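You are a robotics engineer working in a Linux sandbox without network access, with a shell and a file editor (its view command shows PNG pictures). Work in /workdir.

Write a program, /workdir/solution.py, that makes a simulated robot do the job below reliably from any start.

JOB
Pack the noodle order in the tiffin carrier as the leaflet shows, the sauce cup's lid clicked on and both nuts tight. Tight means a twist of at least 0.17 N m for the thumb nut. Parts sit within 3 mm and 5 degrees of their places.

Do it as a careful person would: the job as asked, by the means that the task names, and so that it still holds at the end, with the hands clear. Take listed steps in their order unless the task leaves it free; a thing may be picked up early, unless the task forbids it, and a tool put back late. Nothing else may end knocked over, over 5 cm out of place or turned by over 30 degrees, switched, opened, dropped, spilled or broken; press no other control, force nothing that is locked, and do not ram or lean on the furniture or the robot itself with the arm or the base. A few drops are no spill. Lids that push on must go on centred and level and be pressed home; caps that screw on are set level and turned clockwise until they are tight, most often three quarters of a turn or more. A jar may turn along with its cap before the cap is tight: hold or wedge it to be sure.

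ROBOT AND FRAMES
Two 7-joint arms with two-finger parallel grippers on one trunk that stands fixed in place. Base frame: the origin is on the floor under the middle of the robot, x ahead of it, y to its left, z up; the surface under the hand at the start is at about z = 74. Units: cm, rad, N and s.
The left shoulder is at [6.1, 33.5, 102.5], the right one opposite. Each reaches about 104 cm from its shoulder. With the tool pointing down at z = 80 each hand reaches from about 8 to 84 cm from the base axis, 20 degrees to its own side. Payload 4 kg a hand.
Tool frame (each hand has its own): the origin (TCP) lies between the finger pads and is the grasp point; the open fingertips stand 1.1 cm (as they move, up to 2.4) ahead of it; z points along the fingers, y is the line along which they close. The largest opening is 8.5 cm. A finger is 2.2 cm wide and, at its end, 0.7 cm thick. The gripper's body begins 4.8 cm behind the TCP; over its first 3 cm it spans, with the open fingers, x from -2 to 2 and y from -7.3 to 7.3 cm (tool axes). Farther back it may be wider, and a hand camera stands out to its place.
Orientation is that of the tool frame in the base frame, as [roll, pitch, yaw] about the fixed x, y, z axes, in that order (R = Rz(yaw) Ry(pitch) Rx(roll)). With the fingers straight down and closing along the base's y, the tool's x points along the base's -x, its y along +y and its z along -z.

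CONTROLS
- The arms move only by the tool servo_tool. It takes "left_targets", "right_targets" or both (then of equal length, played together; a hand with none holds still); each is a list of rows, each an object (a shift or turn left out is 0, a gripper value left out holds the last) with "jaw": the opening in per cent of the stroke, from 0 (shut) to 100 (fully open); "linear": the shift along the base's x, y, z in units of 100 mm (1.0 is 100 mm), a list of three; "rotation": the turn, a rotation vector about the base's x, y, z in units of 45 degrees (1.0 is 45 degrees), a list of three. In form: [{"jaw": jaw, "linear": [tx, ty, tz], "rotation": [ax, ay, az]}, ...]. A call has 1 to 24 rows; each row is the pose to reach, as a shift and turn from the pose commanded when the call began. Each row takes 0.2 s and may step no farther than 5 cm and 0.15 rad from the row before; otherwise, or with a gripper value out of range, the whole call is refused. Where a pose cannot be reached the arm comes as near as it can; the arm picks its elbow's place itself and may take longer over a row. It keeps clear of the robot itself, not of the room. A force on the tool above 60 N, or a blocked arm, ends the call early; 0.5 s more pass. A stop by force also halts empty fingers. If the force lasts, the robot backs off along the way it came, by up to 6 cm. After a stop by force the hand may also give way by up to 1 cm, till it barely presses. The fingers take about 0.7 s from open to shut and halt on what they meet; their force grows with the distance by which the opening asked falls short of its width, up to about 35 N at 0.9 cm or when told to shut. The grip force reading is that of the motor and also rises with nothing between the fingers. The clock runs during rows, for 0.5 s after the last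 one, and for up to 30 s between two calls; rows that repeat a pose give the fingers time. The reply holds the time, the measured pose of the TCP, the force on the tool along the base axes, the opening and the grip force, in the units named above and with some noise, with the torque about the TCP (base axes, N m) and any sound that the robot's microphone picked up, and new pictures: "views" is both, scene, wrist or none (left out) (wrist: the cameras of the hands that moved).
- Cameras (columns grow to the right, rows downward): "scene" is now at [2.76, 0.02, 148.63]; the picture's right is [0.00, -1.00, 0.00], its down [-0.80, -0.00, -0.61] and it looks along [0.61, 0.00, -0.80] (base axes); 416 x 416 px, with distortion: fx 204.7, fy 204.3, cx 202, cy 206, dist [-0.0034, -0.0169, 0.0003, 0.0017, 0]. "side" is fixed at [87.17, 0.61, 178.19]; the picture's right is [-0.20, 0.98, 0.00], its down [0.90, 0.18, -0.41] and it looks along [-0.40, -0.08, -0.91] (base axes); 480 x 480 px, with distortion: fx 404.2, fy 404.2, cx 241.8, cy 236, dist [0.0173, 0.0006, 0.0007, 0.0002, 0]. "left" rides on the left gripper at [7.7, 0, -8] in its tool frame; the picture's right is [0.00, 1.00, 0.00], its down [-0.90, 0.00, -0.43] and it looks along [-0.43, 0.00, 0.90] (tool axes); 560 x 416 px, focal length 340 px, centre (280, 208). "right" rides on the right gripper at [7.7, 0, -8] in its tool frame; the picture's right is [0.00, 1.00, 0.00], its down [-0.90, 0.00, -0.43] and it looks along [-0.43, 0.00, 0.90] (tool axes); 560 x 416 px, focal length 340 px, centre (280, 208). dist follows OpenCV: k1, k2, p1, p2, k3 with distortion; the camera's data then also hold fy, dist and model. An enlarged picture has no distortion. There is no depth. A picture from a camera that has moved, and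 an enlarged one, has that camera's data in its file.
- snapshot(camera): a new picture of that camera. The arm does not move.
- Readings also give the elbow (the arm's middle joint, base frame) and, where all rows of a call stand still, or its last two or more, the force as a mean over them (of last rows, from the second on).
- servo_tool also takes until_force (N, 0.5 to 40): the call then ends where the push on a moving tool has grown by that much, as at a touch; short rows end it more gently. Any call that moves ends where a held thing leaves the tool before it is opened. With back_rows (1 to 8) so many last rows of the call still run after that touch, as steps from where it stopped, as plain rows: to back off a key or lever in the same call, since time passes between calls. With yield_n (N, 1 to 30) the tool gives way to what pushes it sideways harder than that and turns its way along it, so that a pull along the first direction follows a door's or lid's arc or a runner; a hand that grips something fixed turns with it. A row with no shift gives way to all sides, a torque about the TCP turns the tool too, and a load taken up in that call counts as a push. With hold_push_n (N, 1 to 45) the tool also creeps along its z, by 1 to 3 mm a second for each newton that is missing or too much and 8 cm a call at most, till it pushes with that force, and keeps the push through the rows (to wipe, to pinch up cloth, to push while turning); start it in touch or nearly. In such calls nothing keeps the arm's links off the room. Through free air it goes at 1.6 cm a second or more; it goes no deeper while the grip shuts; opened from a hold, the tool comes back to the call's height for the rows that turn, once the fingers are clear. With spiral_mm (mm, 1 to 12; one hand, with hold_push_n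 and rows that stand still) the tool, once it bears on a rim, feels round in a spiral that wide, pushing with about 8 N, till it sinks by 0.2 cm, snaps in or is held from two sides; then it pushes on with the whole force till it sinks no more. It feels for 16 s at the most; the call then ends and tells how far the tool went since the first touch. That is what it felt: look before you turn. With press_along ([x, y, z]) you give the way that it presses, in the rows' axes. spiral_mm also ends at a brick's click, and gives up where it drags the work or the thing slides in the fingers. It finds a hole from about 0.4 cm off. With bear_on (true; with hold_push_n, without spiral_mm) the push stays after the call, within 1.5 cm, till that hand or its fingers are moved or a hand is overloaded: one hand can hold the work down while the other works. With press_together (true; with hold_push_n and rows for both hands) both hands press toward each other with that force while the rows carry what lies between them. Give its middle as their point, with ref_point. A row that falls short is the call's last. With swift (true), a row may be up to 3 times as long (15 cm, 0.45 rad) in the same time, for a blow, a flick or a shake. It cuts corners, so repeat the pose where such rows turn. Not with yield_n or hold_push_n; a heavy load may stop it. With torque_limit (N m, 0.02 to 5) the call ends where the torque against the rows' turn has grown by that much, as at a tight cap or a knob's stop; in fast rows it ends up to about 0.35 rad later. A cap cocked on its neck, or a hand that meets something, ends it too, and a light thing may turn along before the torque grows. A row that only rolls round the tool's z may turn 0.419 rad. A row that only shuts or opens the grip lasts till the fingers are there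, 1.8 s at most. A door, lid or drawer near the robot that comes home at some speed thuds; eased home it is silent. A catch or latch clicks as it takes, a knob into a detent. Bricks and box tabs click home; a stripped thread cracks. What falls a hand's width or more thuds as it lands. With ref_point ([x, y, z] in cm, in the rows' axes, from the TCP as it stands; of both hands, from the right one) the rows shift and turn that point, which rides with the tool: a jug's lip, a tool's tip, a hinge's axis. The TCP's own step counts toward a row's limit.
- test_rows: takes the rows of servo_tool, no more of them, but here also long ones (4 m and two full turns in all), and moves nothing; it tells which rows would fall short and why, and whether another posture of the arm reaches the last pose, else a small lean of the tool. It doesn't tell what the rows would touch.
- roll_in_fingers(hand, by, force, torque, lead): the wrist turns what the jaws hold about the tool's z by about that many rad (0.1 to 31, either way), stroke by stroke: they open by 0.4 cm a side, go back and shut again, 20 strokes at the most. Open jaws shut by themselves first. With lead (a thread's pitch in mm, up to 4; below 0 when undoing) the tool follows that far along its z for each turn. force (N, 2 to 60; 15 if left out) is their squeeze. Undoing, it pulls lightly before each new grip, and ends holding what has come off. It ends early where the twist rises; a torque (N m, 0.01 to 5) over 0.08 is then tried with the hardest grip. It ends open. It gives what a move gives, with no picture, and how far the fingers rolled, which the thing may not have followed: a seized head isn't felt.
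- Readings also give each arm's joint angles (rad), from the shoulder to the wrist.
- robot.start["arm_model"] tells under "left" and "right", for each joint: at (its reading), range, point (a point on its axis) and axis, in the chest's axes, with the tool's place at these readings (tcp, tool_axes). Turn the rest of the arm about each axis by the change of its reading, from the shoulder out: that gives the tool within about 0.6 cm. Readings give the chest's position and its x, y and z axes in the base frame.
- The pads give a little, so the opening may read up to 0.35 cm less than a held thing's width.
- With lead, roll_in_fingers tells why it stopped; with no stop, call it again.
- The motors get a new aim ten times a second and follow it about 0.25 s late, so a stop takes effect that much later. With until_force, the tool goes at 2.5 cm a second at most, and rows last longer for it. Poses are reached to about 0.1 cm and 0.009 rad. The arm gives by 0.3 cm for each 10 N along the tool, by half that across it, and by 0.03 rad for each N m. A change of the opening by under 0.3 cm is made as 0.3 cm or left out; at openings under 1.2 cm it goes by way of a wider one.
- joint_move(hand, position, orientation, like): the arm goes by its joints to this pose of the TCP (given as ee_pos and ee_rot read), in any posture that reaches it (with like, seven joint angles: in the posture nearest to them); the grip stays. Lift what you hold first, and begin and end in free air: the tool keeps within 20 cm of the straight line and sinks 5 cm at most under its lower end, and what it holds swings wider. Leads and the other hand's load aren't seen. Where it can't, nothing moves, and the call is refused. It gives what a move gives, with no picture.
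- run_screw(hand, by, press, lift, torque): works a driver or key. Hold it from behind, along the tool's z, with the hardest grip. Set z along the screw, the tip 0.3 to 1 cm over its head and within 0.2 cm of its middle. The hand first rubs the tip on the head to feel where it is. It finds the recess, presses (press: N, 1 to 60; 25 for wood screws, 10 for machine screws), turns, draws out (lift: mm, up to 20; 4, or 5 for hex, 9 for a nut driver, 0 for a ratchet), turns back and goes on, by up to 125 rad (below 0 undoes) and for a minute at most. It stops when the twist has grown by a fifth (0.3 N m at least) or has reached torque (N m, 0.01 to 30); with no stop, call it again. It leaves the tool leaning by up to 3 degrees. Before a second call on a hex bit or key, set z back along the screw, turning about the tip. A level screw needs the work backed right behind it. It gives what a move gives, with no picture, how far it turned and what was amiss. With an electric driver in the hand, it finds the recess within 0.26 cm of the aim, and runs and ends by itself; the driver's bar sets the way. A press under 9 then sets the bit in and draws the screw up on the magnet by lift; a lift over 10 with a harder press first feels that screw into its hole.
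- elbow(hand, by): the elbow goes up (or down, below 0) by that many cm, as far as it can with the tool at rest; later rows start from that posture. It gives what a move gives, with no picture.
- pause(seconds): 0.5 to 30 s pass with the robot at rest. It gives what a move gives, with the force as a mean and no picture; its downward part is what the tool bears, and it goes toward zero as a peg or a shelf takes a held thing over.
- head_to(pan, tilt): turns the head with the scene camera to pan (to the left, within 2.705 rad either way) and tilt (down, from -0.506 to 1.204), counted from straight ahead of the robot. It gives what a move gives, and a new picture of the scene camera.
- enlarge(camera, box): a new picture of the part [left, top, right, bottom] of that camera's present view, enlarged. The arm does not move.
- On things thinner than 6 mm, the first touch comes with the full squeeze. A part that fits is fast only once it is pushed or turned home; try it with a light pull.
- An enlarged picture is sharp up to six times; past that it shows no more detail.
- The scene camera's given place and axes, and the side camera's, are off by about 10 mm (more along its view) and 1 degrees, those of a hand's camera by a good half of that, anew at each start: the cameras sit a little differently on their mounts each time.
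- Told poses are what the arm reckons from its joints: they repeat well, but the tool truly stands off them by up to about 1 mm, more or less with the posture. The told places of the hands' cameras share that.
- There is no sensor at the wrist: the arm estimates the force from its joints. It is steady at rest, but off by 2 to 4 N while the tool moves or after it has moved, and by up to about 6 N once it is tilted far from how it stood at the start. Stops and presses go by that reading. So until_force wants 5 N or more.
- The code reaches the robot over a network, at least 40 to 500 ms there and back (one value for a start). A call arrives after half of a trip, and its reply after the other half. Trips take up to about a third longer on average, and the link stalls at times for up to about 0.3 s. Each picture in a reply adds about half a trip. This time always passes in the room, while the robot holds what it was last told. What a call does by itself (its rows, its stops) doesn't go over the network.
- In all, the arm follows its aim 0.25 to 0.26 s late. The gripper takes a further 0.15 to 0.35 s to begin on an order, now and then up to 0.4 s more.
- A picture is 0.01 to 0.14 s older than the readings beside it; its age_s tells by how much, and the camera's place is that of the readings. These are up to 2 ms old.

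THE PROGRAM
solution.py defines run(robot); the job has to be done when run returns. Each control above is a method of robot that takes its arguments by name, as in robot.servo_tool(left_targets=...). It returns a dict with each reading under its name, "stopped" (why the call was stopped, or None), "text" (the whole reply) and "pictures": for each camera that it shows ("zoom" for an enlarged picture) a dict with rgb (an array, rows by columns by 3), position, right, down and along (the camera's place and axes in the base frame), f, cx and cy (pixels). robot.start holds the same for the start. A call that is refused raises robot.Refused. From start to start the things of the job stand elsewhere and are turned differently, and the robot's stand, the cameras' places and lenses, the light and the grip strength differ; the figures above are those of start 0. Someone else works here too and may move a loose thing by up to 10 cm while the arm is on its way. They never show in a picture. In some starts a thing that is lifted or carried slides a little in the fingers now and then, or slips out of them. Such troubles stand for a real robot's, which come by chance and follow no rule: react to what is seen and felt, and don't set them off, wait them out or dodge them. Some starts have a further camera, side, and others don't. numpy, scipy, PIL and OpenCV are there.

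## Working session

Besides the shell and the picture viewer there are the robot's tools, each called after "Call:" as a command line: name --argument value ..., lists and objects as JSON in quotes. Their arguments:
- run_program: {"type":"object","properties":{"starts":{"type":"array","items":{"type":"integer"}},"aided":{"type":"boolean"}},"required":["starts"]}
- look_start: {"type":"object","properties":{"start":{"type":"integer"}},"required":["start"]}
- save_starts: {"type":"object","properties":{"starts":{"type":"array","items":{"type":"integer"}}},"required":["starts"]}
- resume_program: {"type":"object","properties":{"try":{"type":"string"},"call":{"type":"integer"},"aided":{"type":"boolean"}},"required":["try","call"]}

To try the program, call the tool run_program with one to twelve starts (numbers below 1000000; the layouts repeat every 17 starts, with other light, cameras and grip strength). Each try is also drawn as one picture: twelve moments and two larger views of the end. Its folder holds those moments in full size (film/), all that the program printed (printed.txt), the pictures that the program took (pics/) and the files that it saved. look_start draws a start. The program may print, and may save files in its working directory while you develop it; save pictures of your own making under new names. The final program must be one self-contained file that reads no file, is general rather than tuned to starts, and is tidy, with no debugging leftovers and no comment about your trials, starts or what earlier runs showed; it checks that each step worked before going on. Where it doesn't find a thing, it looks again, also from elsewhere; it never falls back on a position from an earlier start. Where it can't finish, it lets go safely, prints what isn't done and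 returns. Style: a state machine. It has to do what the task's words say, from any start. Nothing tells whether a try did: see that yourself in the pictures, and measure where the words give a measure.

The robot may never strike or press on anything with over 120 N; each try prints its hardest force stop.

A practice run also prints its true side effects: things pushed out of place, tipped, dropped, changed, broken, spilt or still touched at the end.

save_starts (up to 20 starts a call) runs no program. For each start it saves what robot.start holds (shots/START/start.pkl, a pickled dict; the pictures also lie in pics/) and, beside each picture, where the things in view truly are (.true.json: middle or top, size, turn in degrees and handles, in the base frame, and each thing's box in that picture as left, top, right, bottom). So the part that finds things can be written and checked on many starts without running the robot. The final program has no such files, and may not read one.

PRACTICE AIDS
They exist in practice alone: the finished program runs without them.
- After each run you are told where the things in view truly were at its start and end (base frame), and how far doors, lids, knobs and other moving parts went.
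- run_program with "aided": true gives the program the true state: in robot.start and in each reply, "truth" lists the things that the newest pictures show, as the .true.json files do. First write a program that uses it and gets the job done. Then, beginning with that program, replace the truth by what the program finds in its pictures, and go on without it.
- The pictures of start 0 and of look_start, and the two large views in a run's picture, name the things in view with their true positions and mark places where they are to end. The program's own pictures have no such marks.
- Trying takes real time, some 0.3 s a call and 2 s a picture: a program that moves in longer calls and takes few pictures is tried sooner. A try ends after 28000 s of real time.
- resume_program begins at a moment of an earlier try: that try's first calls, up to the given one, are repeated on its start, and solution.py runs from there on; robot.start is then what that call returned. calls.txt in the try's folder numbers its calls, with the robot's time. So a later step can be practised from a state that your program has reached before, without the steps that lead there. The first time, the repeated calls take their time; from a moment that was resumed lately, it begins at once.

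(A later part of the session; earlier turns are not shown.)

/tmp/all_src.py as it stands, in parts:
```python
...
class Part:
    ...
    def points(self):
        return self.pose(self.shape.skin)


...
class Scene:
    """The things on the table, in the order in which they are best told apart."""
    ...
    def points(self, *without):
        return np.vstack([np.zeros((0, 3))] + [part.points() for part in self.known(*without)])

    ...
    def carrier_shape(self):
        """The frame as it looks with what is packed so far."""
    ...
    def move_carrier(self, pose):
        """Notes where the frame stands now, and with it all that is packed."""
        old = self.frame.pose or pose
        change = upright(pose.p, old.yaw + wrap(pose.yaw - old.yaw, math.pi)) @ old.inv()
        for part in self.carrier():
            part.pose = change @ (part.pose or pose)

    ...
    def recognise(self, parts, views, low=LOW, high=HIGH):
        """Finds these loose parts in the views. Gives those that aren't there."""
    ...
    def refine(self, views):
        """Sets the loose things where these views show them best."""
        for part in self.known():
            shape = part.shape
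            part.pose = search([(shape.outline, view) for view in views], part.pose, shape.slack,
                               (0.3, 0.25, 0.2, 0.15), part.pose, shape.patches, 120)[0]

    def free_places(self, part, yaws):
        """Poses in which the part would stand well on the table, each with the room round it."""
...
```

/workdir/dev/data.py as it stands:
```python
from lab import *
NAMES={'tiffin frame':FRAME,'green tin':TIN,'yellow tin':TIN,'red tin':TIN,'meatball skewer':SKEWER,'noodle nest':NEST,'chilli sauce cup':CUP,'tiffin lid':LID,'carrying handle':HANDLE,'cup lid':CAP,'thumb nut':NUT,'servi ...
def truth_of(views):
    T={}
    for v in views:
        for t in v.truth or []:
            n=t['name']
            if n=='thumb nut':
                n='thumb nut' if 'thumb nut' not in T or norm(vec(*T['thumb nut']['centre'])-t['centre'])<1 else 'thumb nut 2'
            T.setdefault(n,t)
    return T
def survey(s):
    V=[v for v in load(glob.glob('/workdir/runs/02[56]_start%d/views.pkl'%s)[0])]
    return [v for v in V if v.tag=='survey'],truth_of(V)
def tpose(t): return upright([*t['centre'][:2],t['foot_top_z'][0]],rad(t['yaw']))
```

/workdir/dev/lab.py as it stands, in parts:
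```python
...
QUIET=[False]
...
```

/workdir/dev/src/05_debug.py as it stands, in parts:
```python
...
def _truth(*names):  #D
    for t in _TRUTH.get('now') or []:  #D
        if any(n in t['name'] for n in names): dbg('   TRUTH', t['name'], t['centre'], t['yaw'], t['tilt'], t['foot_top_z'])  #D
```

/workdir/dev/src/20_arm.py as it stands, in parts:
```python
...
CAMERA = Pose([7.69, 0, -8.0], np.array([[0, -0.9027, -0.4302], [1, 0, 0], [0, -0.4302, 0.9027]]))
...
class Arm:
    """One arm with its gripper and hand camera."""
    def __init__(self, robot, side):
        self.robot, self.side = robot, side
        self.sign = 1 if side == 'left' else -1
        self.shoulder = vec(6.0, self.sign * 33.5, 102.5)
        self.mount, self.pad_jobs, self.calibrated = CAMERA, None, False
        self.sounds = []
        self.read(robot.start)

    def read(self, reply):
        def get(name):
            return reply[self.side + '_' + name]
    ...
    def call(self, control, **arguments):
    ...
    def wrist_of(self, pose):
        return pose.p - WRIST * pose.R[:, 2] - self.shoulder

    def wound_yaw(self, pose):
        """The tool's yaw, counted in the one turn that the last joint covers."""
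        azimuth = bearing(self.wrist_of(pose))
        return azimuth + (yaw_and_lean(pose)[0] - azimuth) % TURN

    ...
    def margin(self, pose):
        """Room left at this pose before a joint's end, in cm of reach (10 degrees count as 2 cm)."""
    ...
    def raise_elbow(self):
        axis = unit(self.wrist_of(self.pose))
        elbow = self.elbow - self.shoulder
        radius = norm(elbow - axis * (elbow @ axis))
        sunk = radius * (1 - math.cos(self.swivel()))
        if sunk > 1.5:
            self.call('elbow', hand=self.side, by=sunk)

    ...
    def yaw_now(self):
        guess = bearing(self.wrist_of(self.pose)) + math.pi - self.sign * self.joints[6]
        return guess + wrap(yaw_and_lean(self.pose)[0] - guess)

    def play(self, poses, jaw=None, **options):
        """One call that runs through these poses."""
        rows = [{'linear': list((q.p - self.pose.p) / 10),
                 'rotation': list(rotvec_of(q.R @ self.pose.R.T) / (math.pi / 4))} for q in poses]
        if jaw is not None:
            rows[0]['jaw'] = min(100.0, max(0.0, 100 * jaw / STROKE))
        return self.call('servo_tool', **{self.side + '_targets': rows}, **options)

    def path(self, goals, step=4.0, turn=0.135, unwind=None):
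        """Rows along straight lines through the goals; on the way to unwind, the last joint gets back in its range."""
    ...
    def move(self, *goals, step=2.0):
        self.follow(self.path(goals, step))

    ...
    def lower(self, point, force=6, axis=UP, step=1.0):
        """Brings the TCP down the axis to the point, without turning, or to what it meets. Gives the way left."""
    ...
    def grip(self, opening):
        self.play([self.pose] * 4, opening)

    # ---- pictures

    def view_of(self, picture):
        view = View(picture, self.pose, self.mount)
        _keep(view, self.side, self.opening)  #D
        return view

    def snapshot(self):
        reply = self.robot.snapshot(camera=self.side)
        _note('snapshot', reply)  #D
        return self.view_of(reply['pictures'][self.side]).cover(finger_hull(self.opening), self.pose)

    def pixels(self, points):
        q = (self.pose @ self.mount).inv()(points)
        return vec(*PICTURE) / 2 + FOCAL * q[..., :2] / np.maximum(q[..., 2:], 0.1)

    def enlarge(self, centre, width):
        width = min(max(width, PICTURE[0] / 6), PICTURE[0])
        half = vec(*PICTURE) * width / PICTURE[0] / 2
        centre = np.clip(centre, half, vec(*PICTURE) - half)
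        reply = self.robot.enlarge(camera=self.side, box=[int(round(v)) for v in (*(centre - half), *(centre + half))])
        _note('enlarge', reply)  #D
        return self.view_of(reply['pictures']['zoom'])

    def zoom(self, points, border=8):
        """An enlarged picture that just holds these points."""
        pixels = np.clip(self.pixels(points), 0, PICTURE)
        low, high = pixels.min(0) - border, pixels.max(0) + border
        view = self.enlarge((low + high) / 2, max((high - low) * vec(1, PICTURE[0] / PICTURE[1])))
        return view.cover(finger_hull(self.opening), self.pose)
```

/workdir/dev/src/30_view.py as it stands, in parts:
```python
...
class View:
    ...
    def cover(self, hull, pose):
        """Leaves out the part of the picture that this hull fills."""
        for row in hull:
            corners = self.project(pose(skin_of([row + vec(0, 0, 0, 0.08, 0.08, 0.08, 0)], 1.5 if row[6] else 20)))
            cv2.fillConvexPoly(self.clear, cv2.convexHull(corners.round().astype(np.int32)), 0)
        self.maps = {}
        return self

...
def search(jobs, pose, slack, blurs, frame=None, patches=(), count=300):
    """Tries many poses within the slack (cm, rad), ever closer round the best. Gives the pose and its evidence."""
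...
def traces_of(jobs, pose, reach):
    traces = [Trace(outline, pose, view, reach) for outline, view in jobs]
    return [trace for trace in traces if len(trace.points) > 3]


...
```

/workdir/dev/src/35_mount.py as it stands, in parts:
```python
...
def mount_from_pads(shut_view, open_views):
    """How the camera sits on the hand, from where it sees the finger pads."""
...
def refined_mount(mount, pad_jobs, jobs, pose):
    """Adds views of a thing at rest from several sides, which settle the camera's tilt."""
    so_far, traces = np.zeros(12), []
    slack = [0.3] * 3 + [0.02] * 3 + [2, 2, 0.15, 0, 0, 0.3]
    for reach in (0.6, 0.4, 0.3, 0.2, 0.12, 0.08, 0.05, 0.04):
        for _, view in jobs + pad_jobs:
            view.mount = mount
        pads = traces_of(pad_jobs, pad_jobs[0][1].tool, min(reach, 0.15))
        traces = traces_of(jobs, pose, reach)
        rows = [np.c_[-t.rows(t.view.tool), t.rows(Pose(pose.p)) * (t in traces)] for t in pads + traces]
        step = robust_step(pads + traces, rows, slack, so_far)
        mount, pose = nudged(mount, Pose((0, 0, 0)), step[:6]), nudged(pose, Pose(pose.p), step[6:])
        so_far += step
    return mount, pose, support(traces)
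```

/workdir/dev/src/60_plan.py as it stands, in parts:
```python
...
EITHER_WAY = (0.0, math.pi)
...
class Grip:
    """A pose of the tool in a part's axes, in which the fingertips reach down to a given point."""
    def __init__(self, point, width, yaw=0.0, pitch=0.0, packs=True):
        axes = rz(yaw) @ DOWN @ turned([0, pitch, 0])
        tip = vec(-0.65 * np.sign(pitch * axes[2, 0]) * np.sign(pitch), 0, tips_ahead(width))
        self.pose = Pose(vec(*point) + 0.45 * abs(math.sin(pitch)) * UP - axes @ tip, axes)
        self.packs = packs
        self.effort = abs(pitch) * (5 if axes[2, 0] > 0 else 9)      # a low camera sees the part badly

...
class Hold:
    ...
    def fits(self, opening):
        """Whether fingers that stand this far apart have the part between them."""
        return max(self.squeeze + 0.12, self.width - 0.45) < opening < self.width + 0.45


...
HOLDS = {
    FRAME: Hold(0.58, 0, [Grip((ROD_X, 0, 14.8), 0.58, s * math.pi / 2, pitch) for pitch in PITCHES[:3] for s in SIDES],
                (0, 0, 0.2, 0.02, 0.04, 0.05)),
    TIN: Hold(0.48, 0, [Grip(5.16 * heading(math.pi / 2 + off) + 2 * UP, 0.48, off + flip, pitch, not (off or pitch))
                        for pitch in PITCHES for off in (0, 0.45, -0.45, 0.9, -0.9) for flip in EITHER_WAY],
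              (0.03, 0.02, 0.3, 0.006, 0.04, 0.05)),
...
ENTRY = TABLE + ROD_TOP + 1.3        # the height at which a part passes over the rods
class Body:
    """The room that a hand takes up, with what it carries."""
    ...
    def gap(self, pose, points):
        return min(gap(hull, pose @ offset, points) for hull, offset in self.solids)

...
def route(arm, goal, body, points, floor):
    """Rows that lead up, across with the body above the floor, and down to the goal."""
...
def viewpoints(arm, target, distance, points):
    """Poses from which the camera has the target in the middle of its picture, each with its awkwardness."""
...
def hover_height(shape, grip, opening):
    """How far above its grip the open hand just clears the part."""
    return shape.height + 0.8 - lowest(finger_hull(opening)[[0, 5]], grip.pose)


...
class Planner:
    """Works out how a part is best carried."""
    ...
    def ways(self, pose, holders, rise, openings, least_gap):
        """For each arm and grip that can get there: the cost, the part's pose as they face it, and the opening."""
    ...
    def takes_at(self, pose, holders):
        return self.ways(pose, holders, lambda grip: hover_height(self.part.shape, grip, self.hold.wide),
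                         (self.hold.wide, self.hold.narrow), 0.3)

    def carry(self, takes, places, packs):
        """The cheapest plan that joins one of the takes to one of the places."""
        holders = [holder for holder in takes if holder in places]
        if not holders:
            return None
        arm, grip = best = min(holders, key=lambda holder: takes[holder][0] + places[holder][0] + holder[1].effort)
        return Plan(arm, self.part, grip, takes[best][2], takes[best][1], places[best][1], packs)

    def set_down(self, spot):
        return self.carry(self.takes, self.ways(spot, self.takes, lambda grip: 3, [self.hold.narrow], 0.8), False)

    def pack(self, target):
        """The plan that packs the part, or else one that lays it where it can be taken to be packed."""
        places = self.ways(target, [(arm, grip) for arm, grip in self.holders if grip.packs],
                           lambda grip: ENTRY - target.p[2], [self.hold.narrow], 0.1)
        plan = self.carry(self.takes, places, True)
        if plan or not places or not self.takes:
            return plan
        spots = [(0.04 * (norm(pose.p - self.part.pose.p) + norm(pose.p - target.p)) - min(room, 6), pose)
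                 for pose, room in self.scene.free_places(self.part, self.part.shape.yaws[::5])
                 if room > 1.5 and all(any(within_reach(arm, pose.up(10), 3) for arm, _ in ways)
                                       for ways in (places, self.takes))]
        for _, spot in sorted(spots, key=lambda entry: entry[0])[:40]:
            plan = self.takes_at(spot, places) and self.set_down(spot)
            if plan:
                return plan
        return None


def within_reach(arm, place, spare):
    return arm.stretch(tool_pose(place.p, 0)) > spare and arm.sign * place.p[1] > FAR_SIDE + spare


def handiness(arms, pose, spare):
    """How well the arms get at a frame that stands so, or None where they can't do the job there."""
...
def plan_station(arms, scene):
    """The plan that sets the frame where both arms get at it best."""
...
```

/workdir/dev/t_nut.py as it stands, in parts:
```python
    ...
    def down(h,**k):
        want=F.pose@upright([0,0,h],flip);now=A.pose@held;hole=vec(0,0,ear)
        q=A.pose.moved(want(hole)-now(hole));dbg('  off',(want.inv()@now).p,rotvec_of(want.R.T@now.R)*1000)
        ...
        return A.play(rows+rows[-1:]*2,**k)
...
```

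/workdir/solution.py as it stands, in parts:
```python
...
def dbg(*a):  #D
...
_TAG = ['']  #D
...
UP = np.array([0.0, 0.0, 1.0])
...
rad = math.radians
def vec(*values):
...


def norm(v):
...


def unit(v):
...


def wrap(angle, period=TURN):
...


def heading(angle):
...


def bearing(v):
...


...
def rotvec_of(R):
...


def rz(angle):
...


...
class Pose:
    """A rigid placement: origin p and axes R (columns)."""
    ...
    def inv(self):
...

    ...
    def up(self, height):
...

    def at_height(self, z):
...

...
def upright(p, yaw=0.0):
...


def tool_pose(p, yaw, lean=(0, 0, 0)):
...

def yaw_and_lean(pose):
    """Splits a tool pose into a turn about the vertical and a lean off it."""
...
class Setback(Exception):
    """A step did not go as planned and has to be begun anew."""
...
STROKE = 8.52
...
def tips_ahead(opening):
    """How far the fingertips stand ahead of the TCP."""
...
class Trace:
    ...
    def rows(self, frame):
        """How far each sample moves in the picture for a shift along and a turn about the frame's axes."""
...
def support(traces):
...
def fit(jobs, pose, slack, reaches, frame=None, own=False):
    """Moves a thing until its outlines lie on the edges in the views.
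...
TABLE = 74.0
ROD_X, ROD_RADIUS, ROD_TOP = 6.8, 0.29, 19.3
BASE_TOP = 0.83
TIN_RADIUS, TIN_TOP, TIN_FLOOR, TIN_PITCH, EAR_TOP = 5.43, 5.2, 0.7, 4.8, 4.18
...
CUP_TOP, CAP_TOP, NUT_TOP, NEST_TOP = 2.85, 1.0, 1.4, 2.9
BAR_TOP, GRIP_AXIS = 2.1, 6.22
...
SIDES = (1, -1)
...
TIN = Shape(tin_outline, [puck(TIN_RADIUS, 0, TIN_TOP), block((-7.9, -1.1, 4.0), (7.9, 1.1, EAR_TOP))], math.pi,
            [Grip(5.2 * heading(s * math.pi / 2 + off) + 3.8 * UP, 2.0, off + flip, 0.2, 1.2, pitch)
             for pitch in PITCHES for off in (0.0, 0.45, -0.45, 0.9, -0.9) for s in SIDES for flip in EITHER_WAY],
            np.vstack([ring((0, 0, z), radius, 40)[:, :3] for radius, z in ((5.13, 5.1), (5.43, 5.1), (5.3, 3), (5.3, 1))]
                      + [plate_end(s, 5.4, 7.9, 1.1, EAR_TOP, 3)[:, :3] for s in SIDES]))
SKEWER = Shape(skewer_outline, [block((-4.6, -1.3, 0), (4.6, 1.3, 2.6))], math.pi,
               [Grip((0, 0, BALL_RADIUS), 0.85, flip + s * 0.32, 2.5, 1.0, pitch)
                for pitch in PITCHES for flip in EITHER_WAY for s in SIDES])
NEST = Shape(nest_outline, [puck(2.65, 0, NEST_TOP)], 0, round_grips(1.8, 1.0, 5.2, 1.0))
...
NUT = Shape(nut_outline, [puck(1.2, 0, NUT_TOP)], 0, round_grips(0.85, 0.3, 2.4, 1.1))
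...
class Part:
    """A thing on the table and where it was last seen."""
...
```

```bash
cd /workdir/dev; grep -h "roll_in" ../runs/018*/solution.py ../runs/019*/solution.py | cut -c1-250; python3 - <<'E'
p='/workdir/dev/src/60_plan.py';s=open(p).read()
s=s.replace("vec(-0.65 * np.sign(pitch * axes[2, 0]) * np.sign(pitch), 0,","vec(-0.65 * np.sign(pitch), 0,").replace("(5 if axes[2, 0] > 0 else 9) ","(5 if pitch > 0 else 9) ")
a=s.index("    def pack(self, target):");b=s.index("def within_reach")
s=s[:a]+'''    def pack(self, target, at_once=True):
        """The plan that packs the part, or else one that lays it where it can be taken to be packed."""
        places = self.ways(target, [(arm, grip) for arm, grip in self.holders if grip.packs],
                           lambda grip: ENTRY - target.p[2], [self.hold.narrow], 0.1)
        plan = self.carry(self.takes, places, True) if at_once else None
        if plan or not places or not self.takes:
            return plan
        crews = [{arm for arm, _ in ways} for ways in (places, self.takes)]
        spots = [(0.04 * (norm(pose.p - self.part.pose.p) + norm(pose.p - target.p)) - min(room, 6), pose)
                 for pose, room in self.scene.free_places(self.part, self.part.shape.yaws[::5])
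                 if room > 1.5 and all(any(within_reach(arm, pose.up(10), 3) for arm in crew) for crew in crews)]
        for _, spot in sorted(spots, key=lambda entry: entry[0])[:40]:
            plan = self.takes_at(spot, places) and self.set_down(spot)
            if plan:
                return plan
        return None


'''+s[b:]
open(p,'w').write(s)
E
cat > src/70_job.py <<'E'


# ---------------------------------------------------------------- the job

class State(enum.Enum):
    START = 'start'
    SURVEY = 'survey'
    CHOOSE = 'choose'
    FIND = 'find'
    CALIBRATE = 'calibrate'
    PLAN = 'plan_step'
    SIGHT = 'sight'
    TAKE = 'take'
    SET_DOWN = 'set_down'
    THREAD = 'thread'
    SET_IN = 'set_in'
    SCREW_ON = 'screw_on'
    PRESS = 'press'
    CHECK = 'check'
    CORRECT = 'correct'
    TIGHTEN = 'tighten'
    RECOVER = 'recover'
    FINISH = 'finish'
    END = 'end'


class Lost(Setback):
    """A part is not where it was last seen."""

    def __init__(self, part):
        super().__init__('the %s is not where it was' % part.name)
        self.part = part


class Step:
    """A part goes on in some way, centred on its base or on the rod of one side, to lie at the height of its seat."""

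    def __init__(self, text, part, way, base, seat, side=0, drop=0.0):
        self.text, self.part, self.way, self.base = text, part, way, base
        self.seat, self.side, self.drop = TABLE + seat, side, drop
        self.done, self.rounds = False, 0


def leaflet_steps(scene):
    frame, (green, yellow, red) = scene.frame, scene.tins
    first, second, third = BASE_TOP + TIN_PITCH * np.arange(3)
    return [Step('stand the frame within reach', frame, State.SET_DOWN, frame, 0),
            Step('green tin on the rods', green, State.THREAD, frame, first),
            Step('skewer in the green tin', scene.skewer, State.SET_IN, green, first + TIN_FLOOR, drop=0.52),
            Step('yellow tin on the rods', yellow, State.THREAD, frame, second),
            Step('noodle nest in the yellow tin', scene.nest, State.SET_IN, yellow, second + TIN_FLOOR),
            Step('red tin on the rods', red, State.THREAD, frame, third),
            Step('sauce cup in the red tin', scene.cup, State.SET_IN, red, third + TIN_FLOOR),
            Step('cup lid on the cup', scene.cap, State.SET_IN, scene.cup, third + TIN_FLOOR + 2.2),
            Step('cup lid clicked on', scene.cap, State.PRESS, red, third + TIN_FLOOR + 2.1),
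            Step('tiffin lid on the red tin', scene.lid, State.SET_IN, red, 15.0),
            Step('handle on the rods', scene.handle, State.THREAD, frame, 16.0),
            Step('nut on the left rod', scene.nuts[0], State.SCREW_ON, frame, 18.5, 1),
            Step('nut on the right rod', scene.nuts[1], State.SCREW_ON, frame, 18.5, -1),
            Step('right nut tight', scene.nuts[1], State.TIGHTEN, frame, 18.1, -1),
            Step('left nut tight', scene.nuts[0], State.TIGHTEN, frame, 18.1, 1)]


HIGH = TABLE + 32        # the height of the TCP at which the hands clear everything on the table
SURVEY = {'left': ((40, 38, -45), (63, 38, -35), (58, 14, -40), (38, 14, -55)),
          'right': ((40, -46, 45), (65, -46, 30), (62, -22, 45), (38, -22, 55))}
DITHER = [vec(0, 0, 0)] * 2 + [0.15 * heading(angle) for angle in np.radians((0, 180, 90, 270))]
ROUNDS = 10              # how often a step is begun before it is given up


class Job:
    """The state machine. Each state is a method that gives the next state."""

    def __init__(self, robot):
        self.arms = [Arm(robot, 'left'), Arm(robot, 'right')]
        self.scene = Scene()
        self.steps = leaflet_steps(self.scene)
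        self.step = self.plan = None
        self.held = None         # the pose of the planned part in the tool's axes, while it is in the hand
        self.lost = None
        self.misses = []
        self.survey_views = []

    def run(self):
        state, setbacks = State.START, 0
        while state is not State.END:
            _TAG[0] = state.name + ' ' + (self.step.part.name if self.step else '')  #D
            dbg('==', _TAG[0])  #D
            try:
                state = getattr(self, state.value)()
                if state is State.CHOOSE:
                    setbacks = 0
            except Setback as setback:
                print('%s: %s' % (state.name, setback))
                dbg('SETBACK', setback)  #D
                setbacks += 1
                if isinstance(setback, Lost):
                    self.lost = setback.part
                state = State.RECOVER if setbacks < 5 else State.FINISH

    # ---- getting about

    def other(self, arm):
        return self.arms[1 - self.arms.index(arm)]

    def travel(self, arm, goal, jaw=None, floor=ENTRY):
        load = self.plan.part if self.held is not None and arm is self.plan.arm else None
        body = Body(max(arm.opening, jaw or 0), load and load.shape, self.held)
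        arm.follow(route(arm, goal, body, self.scene.points(load), floor), jaw)
        arm.raise_elbow()

    def park(self, arm, floor=ENTRY):
        spot = tool_pose((40, arm.sign * 42, HIGH), -arm.sign * rad(45))
        if norm(arm.pose.p - spot.p) > 3:
            kept = tool_pose(spot.p, yaw_and_lean(arm.pose)[0])
            handy = arm.margin(kept) > 3 and abs(arm.wound_yaw(kept) - arm.yaw_now()) < 1
            self.travel(arm, kept if handy else spot, floor=floor)

    def go(self, arm, goal, jaw=None, floor=ENTRY):
        """Takes an arm to the goal, the other one out of its way."""
        self.park(self.other(arm))
        self.travel(arm, goal, jaw, floor)

    def circle(self, arm, target, distances):
        """Takes the camera to one viewpoint after another, each on a new side of the target."""
        sides = []

        def merit(option):
            pose, awkwardness = option
            return 3 * min([abs(wrap(pose.yaw - yaw)) for yaw in sides] + [1.2]) - awkwardness
        for distance in distances:
            options = viewpoints(arm, target, distance, self.scene.points())
            if options:
                self.go(arm, max(options, key=merit)[0], STROKE)
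                sides.append(arm.pose.yaw)
                yield

    def place(self):
        """Where the present step's part belongs."""
        step, frame = self.step, self.scene.frame.pose
        middle = frame((self.scene.rod(step.side) * ROD_X, 0, 0)) if step.side else step.base.pose.p
        return upright(middle, frame.yaw).at_height(step.seat)

    def aim(self):
        """The planned pose of the part at its place, as that was last seen."""
        place, planned = self.place(), self.plan.target
        yaw = planned.yaw if self.plan.part.shape.round else planned.yaw + wrap(place.yaw - planned.yaw, math.pi)
        return upright(place.p, yaw)

    def load(self):
        return self.plan.arm.pose @ self.held

    # ---- looking

    def match(self, shape, pose, view, slack, frame=None):
        """Finds a thing of this shape near the pose in a close view, or gives None."""
        jobs, slack = [(shape.outline, view)], vec(*slack)
        _p = pose  #D
        blur = max(0.15, 0.4 * slack[0])
        pose, score = search(jobs, pose, slack, np.geomspace(blur, 0.08, 4), frame or pose)
        pose, share = fit(jobs, pose, slack, (0.15, 0.1, 0.06, 0.04), frame or pose)
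        dbg('   match %.2f %.2f' % (score, share), pose, 'moved', pose.p - _p.p, np.degrees(rotvec_of(pose.R @ _p.R.T)))  #D
        return pose if share > 0.3 else None

    def sight_carrier(self, arm):
        scene = self.scene
        pose = self.match(scene.carrier_shape(), scene.frame.pose, arm.snapshot(), (0.5, 0.5, 0, 0, 0, 0.05))
        _truth('frame')  #D
        if pose is None:
            raise Lost(scene.frame)
        scene.move_carrier(pose)

    def sight_tips(self, arm, sides):
        frame = self.scene.frame.pose
        free = min(1.5, ROD_TOP + TABLE - self.step.seat - 0.1 if self.step.side else 1.5)
        jobs = [(partial(tip_outline, side=s, length=free),
                 arm.zoom(frame([(s * ROD_X, 0, ROD_TOP), (s * ROD_X, 0, ROD_TOP - 2)]), 25)) for s in sides]
        pose, share = fit(jobs, frame, (0.2, 0.2, 0, 0, 0, 0.02 * (len(sides) - 1)), (0.2, 0.15, 0.1, 0.05, 0.03))
        dbg('   tips %.2f' % share, pose, 'moved', pose.p - frame.p, '%.2f' % math.degrees(wrap(pose.yaw - frame.yaw)))  #D
        if share < 0.4:
            raise Lost(self.scene.frame)
        self.scene.move_carrier(pose)

    def look_down(self, aside=0.0):
        """Holds the open hand over the place as it will hold the part there."""
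        arm = self.plan.arm
        pose = self.aim().at_height(ENTRY) @ self.plan.grip.pose
        self.go(arm, max((pose.moved(s * aside * pose.R[:, 1]) for s in SIDES), key=arm.margin), STROKE)

    def inspect_load(self):
        """Looks how the part lies in the hand."""
        plan, pose = self.plan, self.load()
        arm, axis = plan.arm, pose.R[:, 2]
        along = unit(np.cross(arm.pose.R[:, 1], axis))
        hinge = Pose(pose((0, 0, plan.grip.pose.p[2] - 1.6)), np.c_[along, np.cross(axis, along), axis])
        view = arm.zoom(pose(plan.part.shape.skin), 25)
        pose = self.match(plan.part.shape, pose, view, plan.hold.play, hinge)
        _truth(plan.part.name.split()[-1] if plan.part.shape is not TIN else plan.part.name)  #D
        if pose is None:
            raise Setback('the %s does not lie in the hand as it should' % plan.part.name)
        self.held = arm.pose.inv() @ pose

    def watch_carrier(self):
        """Makes sure, with the part in hand, that the carrier is still where it was sighted."""
        scene, plan = self.scene, self.plan
        view = plan.arm.snapshot().cover(plan.part.shape.hull, self.load())
        jobs = [(scene.carrier_shape().outline, view)]
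        if sum(len(trace.points) for trace in traces_of(jobs, scene.frame.pose, 0.1)) > 20:
            pose, share = fit(jobs, scene.frame.pose, (0.2, 0.2, 0, 0, 0, 0.01), (0.25, 0.15, 0.08, 0.05))
            dbg('   guard %.2f' % share, pose.p - scene.frame.pose.p, sum(len(trace.points) for trace in traces_of(jobs, pose, 0.1)))  #D
            if share < 0.25 or norm(pose.p - scene.frame.pose.p) > 0.45:
                raise Lost(scene.frame)

    # ---- handling

    def bring_over(self):
        """Carries the part over its place. Gives the pose in which it is to be let go."""
        plan, aim = self.plan, self.aim().up(self.step.drop)
        self.go(plan.arm, aim.at_height(ENTRY) @ self.held.inv())
        self.inspect_load()
        self.watch_carrier()
        if self.step.drop:
            aim = aim.up(max(0.0, (aim @ plan.grip.pose).p[2] - (aim @ self.held.inv()).p[2]))
        tool = aim @ self.held.inv()
        askew = norm(rotvec_of(self.held.R @ plan.grip.pose.R))
        dbg('   aim', aim, 'askew %.3f gap %.2f' % (askew, Body(plan.hold.narrow).gap(tool, self.scene.points(plan.part))))  #D
        if askew > 0.25 or Body(plan.hold.narrow).gap(tool, self.scene.points(plan.part)) < 0:
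            raise Setback('the %s has slid too far in the fingers' % plan.part.name)
        return aim

    def lower_load(self, aim, height, level=0.0, force=6):
        """Lowers the part to the height, its middle at this level over the aim's. Gives the height that it reaches."""
        arm = self.plan.arm
        arm.lower(arm.pose.p + aim.at_height(height)(level * UP) - self.load()(level * UP), force)
        dbg('   load at', self.load(), 'wanted %.2f' % height)  #D
        return self.load().p[2]

    def let_go(self, pose):
        """Opens the hand round a part that rests at this pose, and lifts it clear."""
        plan = self.plan
        plan.arm.grip(plan.hold.narrow)
        plan.part.pose, self.held = pose, None
        plan.arm.move(plan.arm.pose.up(hover_height(plan.part.shape, plan.grip, plan.hold.narrow)))

    # ---- the states

    def start(self):
        for arm in self.arms:
            self.park(arm, HIGH - 2)
        return State.SURVEY

    def survey(self):
        """Looks over the whole table, and once more from other places if something is missing."""
        scene, views = self.scene, []
        loose = [part for part in scene.parts if not part.packed]
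        for arm in self.arms:
            if arm.pad_jobs is None:
                arm.measure_pads()
        for shift, swing in ((vec(0, 0, 0), 0), (vec(-5, 5, 0), -25), (vec(-2, -5, 0), 25)):
            for arm in self.arms:
                for x, y, yaw in SURVEY[arm.side]:
                    self.go(arm, tool_pose(vec(x, y, HIGH) + shift, rad(yaw + swing)), STROKE)
                    views.append((arm, arm.snapshot()))
            for part in loose:
                if part is not scene.frame:
                    part.pose = None
            missing = scene.recognise(loose, [view for _, view in views])
            if not missing:
                break
            scene.phantoms = []
        self.survey_views, self.lost = views, scene.frame if scene.frame in missing else None
        self.steps[0].done = scene.tins[0].packed
        return State.CHOOSE

    def choose(self):
        self.step = step = next((step for step in self.steps if not step.done), None)
        if step is None or step.rounds >= ROUNDS:
            return State.FINISH
        step.rounds += 1
        if self.lost or step.part.pose is None or self.scene.frame.pose is None:
            return State.FIND
        if not all(arm.calibrated for arm in self.arms):
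            return State.CALIBRATE
        return step.way if step.way in (State.PRESS, State.TIGHTEN) else State.PLAN

    def find(self):
        """Looks for a lost part round its last place, else all over the table."""
        part, scene = self.lost, self.scene
        if part is None or part.pose is None:
            return State.SURVEY
        place = part.pose.at_height(TABLE + part.shape.height / 2).p
        for arm in sorted(self.arms, key=lambda arm: norm(place - arm.shoulder)):
            views = []
            for _ in self.circle(arm, place, (33, 33, 36)):
                views.append(arm.snapshot())
                if len(views) > 1 and not scene.recognise([part], views, place - 14, place + 14):
                    self.lost = None
                    self.steps[0].done = scene.tins[0].packed or self.steps[0].done and part is not scene.frame
                    return State.CHOOSE
            if views:
                break
        return State.SURVEY

    def calibrate(self):
        """Settles how each camera sits on its hand, from views of a tin."""
        scene = self.scene
        for arm in self.arms[::-1]:
            tins = [tin for tin in scene.tins if tin.pose is not None]
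            if not tins:
                return State.FIND
            if arm.calibrated:
                continue
            tin = min(tins, key=lambda tin: norm(tin.pose.p - arm.shoulder))
            jobs = [(tin_outline, arm.zoom(tin.points(), 20)) for _ in self.circle(arm, tin.pose(5 * UP), (22, 30) * 2)]
            pose = search(jobs, tin.pose, (0.6, 0.6, 0, 0, 0, 0.07), (0.4, 0.3, 0.2))[0]
            mount, pose = refined_mount(arm.mount, arm.pad_jobs, jobs, pose)
            shares = [support(traces_of([job], pose, 0.05)) for job in jobs]
            dbg('   mount', mount.p - CAMERA.p, 1000 * rotvec_of(mount.R @ CAMERA.R.T), 'change', mount.p - arm.mount.p, 1000 * rotvec_of(mount.R @ arm.mount.R.T), np.array(shares), pose)  #D
            _truth(tin.name)  #D
            if len(shares) < 2 or min(shares) < 0.45:
                raise Lost(tin)
            arm.mount, arm.calibrated, tin.pose = mount, True, pose
        for arm, view in self.survey_views:
            view.mount = arm.mount
        scene.refine([view for _, view in self.survey_views])
        return State.CHOOSE

    def plan_step(self):
        step, scene = self.step, self.scene
        if step.part is scene.frame:
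            step.done = handiness(self.arms, scene.frame.pose, 0.9) is not None
            if step.done:
                return State.CHOOSE
            self.plan = plan_station(self.arms, scene)
        else:
            on_table = step.part.pose.p[2] < TABLE + 1.2
            self.plan = Planner(self.arms, scene, step.part).pack(self.place().up(step.drop), on_table)
        if self.plan is None:
            print('no way is free to carry the %s' % step.part.name)
            return State.SURVEY
        dbg('   plan', self.plan.arm.side, 'packs' * self.plan.packs, self.plan.start, '->', self.plan.target, 'lean %.0f' % math.degrees(math.pi - self.plan.grip.pose.tilt), self.plan.opening)  #D
        step.part.pose = self.plan.start
        return State.SIGHT if self.plan.packs else State.TAKE

    def sight(self):
        """Measures the place with the same camera, and from the same side, that will see the part go there."""
        step, arm, scene = self.step, self.plan.arm, self.scene
        self.look_down(5.0 if step.part is scene.handle else 0.0)
        self.sight_carrier(arm)
        if step.base is scene.frame:
            self.sight_tips(arm, [scene.rod(step.side)] if step.side else SIDES)
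        else:
            base = step.base
            pose = self.match(base.shape, base.pose, arm.zoom(base.points(), 20), (0.3, 0.3, 0, 0, 0, 0.01))
            _truth(base.name)  #D
            if pose is None:
                raise Lost(scene.frame)
            base.pose = pose
        return State.TAKE

    def take(self):
        plan = self.plan
        arm, part, hold = plan.arm, plan.part, plan.hold
        rise = hover_height(part.shape, plan.grip, plan.opening)

        def hover():
            return part.pose @ plan.grip.pose.up(rise)
        self.go(arm, hover(), plan.opening)
        pose = self.match(part.shape, part.pose, arm.zoom(part.points(), 30), part.shape.slack)
        _truth(part.name.split()[-1] if part.shape is not TIN else part.name)  #D
        if pose is None:
            if any(miss.shape is part.shape and norm(miss.pose.p - part.pose.p) < 1.5 for miss in self.misses):
                self.scene.phantoms.append(Part('', part.shape, part.pose))
            self.misses.append(Part('', part.shape, part.pose))
            raise Lost(part)
        moved = np.linalg.norm(pose(part.shape.skin) - part.points(), axis=1).max()
        part.pose = plan.start = pose
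        if moved > 1.2:
            return State.CHOOSE
        arm.move(hover())
        if arm.lower((pose @ plan.grip.pose).p, 8, pose.R[:, 2]) > 0.25:
            raise Lost(part)
        arm.grip(hold.squeeze)
        if not hold.fits(arm.opening):
            raise Lost(part)
        self.held, part.packed = plan.grip.pose.inv(), False
        arm.move(arm.pose.up(2), step=1.0)
        if not hold.fits(arm.opening):
            raise Setback('the %s has not come along' % part.name)
        return self.step.way if plan.packs else State.SET_DOWN

    def set_down(self):
        plan = self.plan
        floor = TABLE + 8 if plan.part is self.scene.frame else ENTRY
        self.go(plan.arm, plan.target.up(2) @ self.held.inv(), floor=floor)
        if self.lower_load(plan.target, plan.target.p[2] - 0.3) > plan.target.p[2] + 1.2:
            print('the %s has come down on something' % plan.part.name)
            self.lost = self.lost or plan.part
        self.let_go(plan.target)
        if plan.part is self.scene.frame:
            self.lost = plan.part
        return State.CHOOSE

    def thread(self):
        """Slips a part's two holes over the rods and lets it down to its seat."""
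        plan, aim = self.plan, self.bring_over()
        level = EAR_TOP if plan.part.shape is TIN else BAR_TOP
        holes, flush = [(s * ROD_X, 0, level) for s in SIDES], TABLE + ROD_TOP - level

        def slid(before):
            self.inspect_load()
            dbg('   slid', np.linalg.norm(self.held(holes) - before(holes), axis=1))  #D
            return np.linalg.norm(self.held(holes) - before(holes), axis=1).max()
        for shift in DITHER:
            poise = aim.moved(shift).at_height(flush + 1.3)
            plan.arm.move(poise @ self.held.inv())
            self.inspect_load()
            if norm(rotvec_of(self.load().R @ poise.R.T)) > 0.01:
                plan.arm.move(poise @ self.held.inv())
            before = self.held
            if self.lower_load(poise, flush - 0.35, level) < flush - 0.15 and slid(before) < 0.25:
                break
        else:
            raise Setback('the %s does not go onto the rods' % plan.part.name)
        self.lower_load(poise, aim.p[2] - 0.2, level)
        self.inspect_load()
        if self.load().p[2] > aim.p[2] + 0.35:
            raise Setback('the %s is stuck above its seat' % plan.part.name)
        self.let_go(aim)
        return State.CHECK

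    def set_in(self):
        plan, aim = self.plan, self.bring_over()
        plan.arm.sounds.clear()
        plan.arm.move(*(aim.at_height(z) @ self.held.inv() for z in (ENTRY, aim.p[2] + 2.5)), step=3.0)
        if self.lower_load(aim, aim.p[2] - (0 if self.step.drop else 0.15)) > aim.p[2] + 0.45:
            raise Setback('the %s does not go down to its seat' % plan.part.name)
        self.let_go(aim.at_height(self.step.seat))
        return State.CHECK

    def press(self):
        """Pushes the cup's lid home with shut fingertips, harder each time, until it clicks."""
        arm, cap = self.plan.arm, self.scene.cap
        touch = cap.pose @ Grip((0, 0, CAP_TOP), 0).pose
        self.go(arm, touch.at_height(ENTRY + 2.4), 0)
        arm.move(touch.up(0.6), step=3.0)
        for force in (12, 16, 22, 28):
            arm.play([arm.pose.up(-depth) for depth in np.arange(1, 13) * 0.17], until_force=force)
            arm.move(touch.up(0.4))
            if any('snap' in sound or 'click' in sound for sound in arm.sounds):
                return State.CHECK
        self.steps[self.steps.index(self.step) - 1].done = cap.packed = False
        raise Setback('the cup lid does not click')

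    def screw_on(self):
        """Sets a nut on its rod and gives it its first turns."""
        plan, aim = self.plan, self.bring_over()
        arm, tip = plan.arm, TABLE + ROD_TOP
        for shift in DITHER[1:]:
            poise = aim.moved(shift).at_height(tip + 0.7)
            arm.move(poise @ self.held.inv())
            if self.lower_load(poise, tip - 0.7) < tip - 0.12:
                break
        else:
            raise Setback('the nut does not go onto its rod')
        plan.part.pose, self.held = aim, None
        arm.call('roll_in_fingers', hand=arm.side, by=11, lead=1)
        arm.move(arm.pose.up(2.5))
        return State.CHECK

    def check(self):
        """Looks whether the part lies in its place."""
        step, arm = self.step, self.plan.arm
        part, base = step.part, step.base
        self.look_down()
        view = arm.zoom(np.vstack([part.points(), base.points()]) if base.shape is TIN else part.points(), 25)
        loose = step.way in (State.SET_IN, State.PRESS)
        slack = (0.6, 0.6, 0.05, 0, 0, 0.1 * (not part.shape.round)) if loose else (0.15, 0.15, 0.2, 0.005, 0.02, 0.01)
        pose = self.match(part.shape, self.aim(), view, slack)
        _truth(part.name.split()[-1] if part.shape is not TIN else part.name, base.name)  #D
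        part.packed = pose is not None
        if pose is None:
            raise Lost(part)
        part.pose = pose
        if base.shape is TIN:
            view.cover(part.shape.hull, pose)
            base.pose = fit([(tin_outline, view)], base.pose, (0.1, 0.1, 0, 0, 0, 0.005), (0.15, 0.08, 0.04))[0]
        error = self.aim().inv() @ pose
        dbg('   ERROR', part.name, error, 'base', base.pose)  #D
        if abs(error.p[2]) > 0.45 or error.tilt > 0.05:
            part.packed = False
            raise Setback('the %s does not lie flat on its seat' % part.name)
        if loose and (norm(error.p[:2]) > 0.22 or abs(error.yaw) > 0.06) and step.rounds < ROUNDS - 1:
            step.rounds += 2
            return State.CORRECT
        step.done = True
        return State.CHOOSE

    def correct(self):
        """Takes the part again where it lies in its tin, and shifts it to its place."""
        plan, step = self.plan, self.step
        arm, grip = plan.arm, plan.grip.pose.up(step.drop)
        tool, goal = plan.part.pose @ grip, self.aim() @ grip
        if Body(plan.hold.narrow).gap(tool, self.scene.points(plan.part)) < 0:
            plan.part.packed = False
            return State.CHOOSE
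        self.go(arm, tool.at_height(arm.pose.p[2]), plan.hold.narrow)
        arm.move(tool.up(3), step=3.0)
        if arm.lower(tool.p) < 0.25:
            arm.grip(plan.hold.squeeze)
            arm.move(goal.up(0.3 * (not step.drop)), step=0.3)
            arm.lower(goal.p)
        self.let_go(self.aim())
        return State.CHECK

    def tighten(self):
        """One hand keeps the carrier from turning by the other nut, while this nut is screwed down."""
        step, scene = self.step, self.scene
        turner, holder = self.arms[::step.side]
        hold, rod = HOLDS[NUT], scene.rod(step.side)

        def over(place, tips, yaw):
            return tool_pose(vec(*place[:2], TABLE + tips + tips_ahead(hold.width)), yaw)
        across = max((scene.frame.pose.yaw + flip for flip in EITHER_WAY),
                     key=lambda yaw: min(turner.margin(over(self.place().p, 19, yaw + s * 0.8)) for s in SIDES))
        self.go(turner, over(self.place().p, 21, across), STROKE)
        self.sight_carrier(turner)
        steady = scene.frame.pose @ Grip((-rod * ROD_X, 0, 18.5), hold.width, math.pi * (rod < 0), -0.5).pose
        self.travel(holder, steady.up(3), hold.wide)
        holder.lower(steady.p, 8)
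        holder.grip(hold.squeeze)
        nut = self.match(NUT, step.part.pose, turner.zoom(step.part.points(), 30), (0.3, 0.3, 0, 0, 0, 0))
        _truth('nut', 'frame')  #D
        if nut is None or not hold.fits(holder.opening):
            raise Setback('a nut is not on its rod')
        turner.grip(hold.narrow + 0.4)
        turner.move(over(nut.p, 21, across))
        turner.lower(over(nut.p, 19.15, across).p)
        turner.call('roll_in_fingers', hand=turner.side, by=30, torque=0.2, lead=1)
        axis = turner.pose.p
        for _ in range(6):
            begin = over(axis, 19.5, across + 0.8)
            turner.follow(turner.path([turner.pose.at_height(begin.p[2]), begin], turn=0.14, unwind=begin))
            turner.lower(over(axis, 18.45, 0).p)
            turner.grip(hold.squeeze)
            step.done = hold.fits(turner.opening) and turner.twist(1.7, 0.3)
            turner.grip(hold.narrow)
            if step.done:
                break
        holder.grip(hold.wide)
        for arm in (holder, turner):
            arm.move(arm.pose.up(2.5))
        self.park(holder)
        turner.snapshot()  #D
        _truth('nut', 'frame')  #D
        return State.CHOOSE

    def recover(self):
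        """Puts down what is in the hand, and clears the hands."""
        plan = self.plan
        for arm in self.arms:
            arm.call('pause', seconds=0.5)
        if self.held is not None:
            if plan.hold.fits(plan.arm.opening):
                plan.target = plan.start
                return State.SET_DOWN
            plan.part.pose, self.held = upright(self.load().at_height(TABLE).p), None
            self.lost = plan.part
        for arm in self.arms:
            if arm.opening < STROKE - 1:
                arm.grip(arm.opening + 0.9)
        for arm in self.arms:
            self.park(arm)
        return State.CHOOSE

    def finish(self):
        for arm in self.arms:
            try:
                if self.held is not None and arm is self.plan.arm:
                    arm.lower(arm.pose.p - (self.load().p[2] - TABLE) * UP)
                    self.held = None
                if arm.opening < STROKE - 1:
                    arm.grip(arm.opening + 0.9)
                self.park(arm)
            except Setback as setback:
                print('the %s hand may not be clear: %s' % (arm.side, setback))
        undone = [step.text for step in self.steps if not step.done]
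        print('Not done: ' + '; '.join(undone) if undone else 'The order is packed and both nuts are tight.')
        return State.END


def run(robot):
    Job(robot).run()
E
python3 - <<'E'
p='/workdir/dev/src/20_arm.py';s=open(p).read()
s=s.replace('''        self.play([self.pose] * 4, opening)
''','''        self.play([self.pose] * 4, opening)

    def twist(self, angle, torque):
        """Turns what it holds clockwise, by the angle at most. Tells whether that has stood firm against the torque."""
        end, stops = self.yaw_now() - angle, 0
        while stops < 3 and self.yaw_now() > end + 0.1:
            turns = np.arange(0.05, min(0.6, self.yaw_now() - end), 0.05)
            reply = self.play([Pose(self.pose.p, rz(-turn) @ self.pose.R) for turn in turns], torque_limit=torque)
            if reply['stopped'] and 'torque grew' not in reply['stopped']:
                raise Setback('the %s arm was stopped: %s' % (self.side, reply['stopped']))
            stops += bool(reply['stopped'])
        return stops == 3
''')
s=s.replace('''    def pixels(self, points):
        q =''','''    def measure_pads(self):
        """Finds how the camera sits on the hand from pictures of the finger pads."""
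        _TAG[0] = 'pads'  #D
        self.grip(0)
        shut = self.enlarge(vec(280, 297), 180)
        self.grip(STROKE)
        opened = [self.enlarge(vec(column, 326), 220) for column in (130, 430)]
        self.mount, self.pad_jobs, share = mount_from_pads(shut, opened)
        dbg('   pads %.2f' % share)  #D
        _TAG[0] = 'survey'  #D

    def pixels(self, points):
        q =''')
s=s.replace("self.play([self.pose] * 4, opening)","self.play([self.pose] * 5, opening)")
open(p,'w').write(s)
p='/workdir/dev/src/35_mount.py';s=open(p).read()
s=s.replace("    return mount, pose, support(traces)","    return mount, pose")
open(p,'w').write(s)
E
cat > p1.py <<'E'
# planner dry run on the true layouts
from data import *
import time,lab
L=pickle.load(open('layouts.pkl','rb'));ST=pickle.load(open('/workdir/shots/0/start.pkl','rb'))
LEAF={2:upright((97.6,-4.5,74),-.04)}
class R: start=ST
TN={'frame':'tiffin frame','handle':'carrying handle','sauce cup':'chilli sauce cup','skewer':'meatball skewer','first nut':'thumb nut','second nut':'thumb nut 2','board':'serving board'}
def setup(l):
    J=Job(R);S=J.scene;T=L[l]
    for p in S.parts:
        if p is S.leaflet: p.pose=LEAF.get(l) or upright([*T['leaflet']['centre'][:2],74],rad(T['leaflet']['yaw']+90));continue
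        t=T[TN.get(p.name,p.name)];p.pose=upright([*t['centre'][:2],max(74,t['centre'][2]-p.shape.height/2) if p.shape in(SKEWER,NEST) else 74],rad(t['yaw']))
        S.covered=np.vstack([S.covered,p.points()[:,:2]])
    for A in J.arms:
        A.rows=0
        def follow(rows,jaw=None,A=A):
            A.rows+=len(rows);y=A.wound_yaw(rows[-1]);A.pose=rows[-1];A.joints=list(A.joints);A.joints[6]=(bearing(A.wrist_of(A.pose))+math.pi-y)*A.sign
            if jaw is not None: A.opening=jaw
        A.follow=follow;A.raise_elbow=lambda:None
    J.start();return J
def dry(J,out):
    S=J.scene
    for st in J.steps:
        J.step=st
        if st.way in(State.PRESS,State.TIGHTEN): continue
        for k in range(4):
            t0=time.time();nx=J.plan_step()
            if st.done: break
            if nx is State.SURVEY: out.append('NOWAY '+st.part.name);return
            P=J.plan;A=P.arm;lean=math.degrees(math.pi-P.grip.pose.tilt)
            out.append('%s:%s%s%s%s'%(st.part.name.split()[0][:4],A.side[0],'%.0f'%lean if lean>1 else '','n' if P.opening==P.hold.narrow else '','' if P.packs else '>(%.0f,%.0f,%.0f)'%(*P.target.p[:2],math.degrees(P.target.yaw)%180))+('[%.0fs]'%(time.time()-t0) if time.time()-t0>2.5 else ''))
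            if P.packs: J.look_down(5 if st.part is S.handle else 0)
            J.go(A,P.start@P.grip.pose.up(hover_height(P.part.shape,P.grip,P.opening)),P.opening)
            A.move((P.start@P.grip.pose).up(2));A.opening=P.hold.width;J.held=P.grip.pose.inv()
            if P.packs: J.go(A,P.target.at_height(ENTRY)@P.grip.pose)
            else: J.go(A,P.target.up(2)@P.grip.pose,floor=TABLE+8 if P.part is S.frame else ENTRY)
            A.move(P.target@P.grip.pose);J.held=None;A.opening=P.hold.narrow;P.part.pose=P.target.up(-st.drop*P.packs)
            A.move(A.pose.up(hover_height(P.part.shape,P.grip,P.hold.narrow)))
            if P.packs: P.part.packed=True;J.look_down();break
if __name__=='__main__':
  QUIET[0]=True
  for l in map(int,sys.argv[1:]):
    J=setup(l);out=[]
    try: dry(J,out)
    except Setback as e: out.append('SETBACK %s'%e)
    print(l,' '.join(out),'rows',[A.rows for A in J.arms],flush=True)
E
python3 p1.py 0 1 2 3 4 5 6 7 8 > /tmp/a.txt 2>&1 & python3 p1.py 9 10 11 12 13 14 15 16 > /tmp/b.txt 2>&1; wait; cat /tmp/a.txt /tmp/b.txt
```

```text
    r=A.call('roll_in_fingers',hand='right',by=6.3,force=15,torque=.06,lead=1.0);print(r['text']);look('r1')
    r=A.call('roll_in_fingers',hand='right',by=12.6,force=15,torque=.06,lead=1.0);print(r['text']);look('r2')
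        r=A.call('roll_in_fingers',hand='right',by=15,force=15,torque=.25,lead=1.5);look('r1')
0 fram:l>(58,3,90) gree:l skew:l yell:r nood:r red:l sauc:r cup:r tiff:r hand:l firs:r>(56,-14,15) firs:l seco:r rows [508, 477]
1 gree:l skew:r yell:r nood:r red:l sauc:r cup:r tiff:r hand:l20 firs:r seco:r rows [300, 522]
no way is free to carry the frame
2 NOWAY frame rows [44, 10]
3 fram:r>(57,0,90) gree:l skew:l yell:r nood:r red:l sauc:r cup:r tiff:r hand:l firs:r seco:r rows [398, 469]
4 fram:l>(57,-2,90) gree:l skew:l yell:r nood:r red:l sauc:r cup:r tiff:r hand:l firs:r seco:r rows [386, 482]
5 fram:r>(63,-6,90) gree:l skew:r yell:r nood:r red:l sauc:r cup:r32>(74,-21,0) cup:r tiff:r hand:l20 firs:r seco:r rows [286, 578]
6 gree:l skew:l yell:r nood:r red:l sauc:r cup:r tiff:r hand:l firs:r20>(57,10,165) firs:l seco:r rows [424, 458]
7 fram:r>(58,-2,90) gree:l skew:r yell:r nood:r red:l sauc:r cup:r tiff:r hand:l firs:r seco:r20>(74,-38,0) seco:r rows [302, 650]
8 fram:l>(62,6,90) gree:l skew:l yell:r nood:l red:l sauc:r>(58,-10,15) sauc:l cup:r>(58,-10,15) cup:l tiff:r20 hand:l firs:r>(56,-14,0) firs:l seco:r rows [600, 373]
9 gree:l skew:l yell:r nood:r red:l sauc:r cup:r20>(66,-20,0) cup:r tiff:r hand:l firs:r seco:r rows [366, 470]
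10 fram:r>(62,-6,90) gree:l skew:r yell:r nood:r red:l sauc:r cup:r tiff:r hand:l20 firs:r20>(74,-27,0) firs:r seco:r rows [318, 572]
11 fram:r>(57,0,90) gree:l skew:r yell:r nood:r red:l sauc:r cup:r tiff:r hand:l firs:r seco:r rows [297, 568]
12 fram:r>(63,-6,105) gree:r skew:r yell:r nood:r red:l sauc:r cup:r tiff:r hand:l20 firs:r20>(74,-33,0) firs:r seco:r20>(74,-28,0) seco:r rows [205, 718]
13 gree:l skew:r yell:r nood:r red:l sauc:r cup:r tiff:r hand:l firs:r seco:r20>(70,-10,90) seco:r rows [359, 538]
14 gree:l skew:r yell:r nood:l>(58,9,0) nood:r red:l sauc:r cup:r tiff:r hand:r firs:r seco:r20>(74,-38,0) seco:r rows [258, 599]
15 fram:r>(57,0,90) gree:l skew:l yell:r nood:r red:l sauc:r cup:r tiff:r hand:l firs:r seco:r20>(70,-21,0) seco:r rows [401, 581]
16 fram:l>(63,4,75) gree:l skew:l yell:r nood:l red:l sauc:r>(52,15,0) sauc:l cup:r>(52,15,15) cup:l tiff:r20 hand:l firs:r>(54,14,90) firs:l seco:r rows [613, 429]
```

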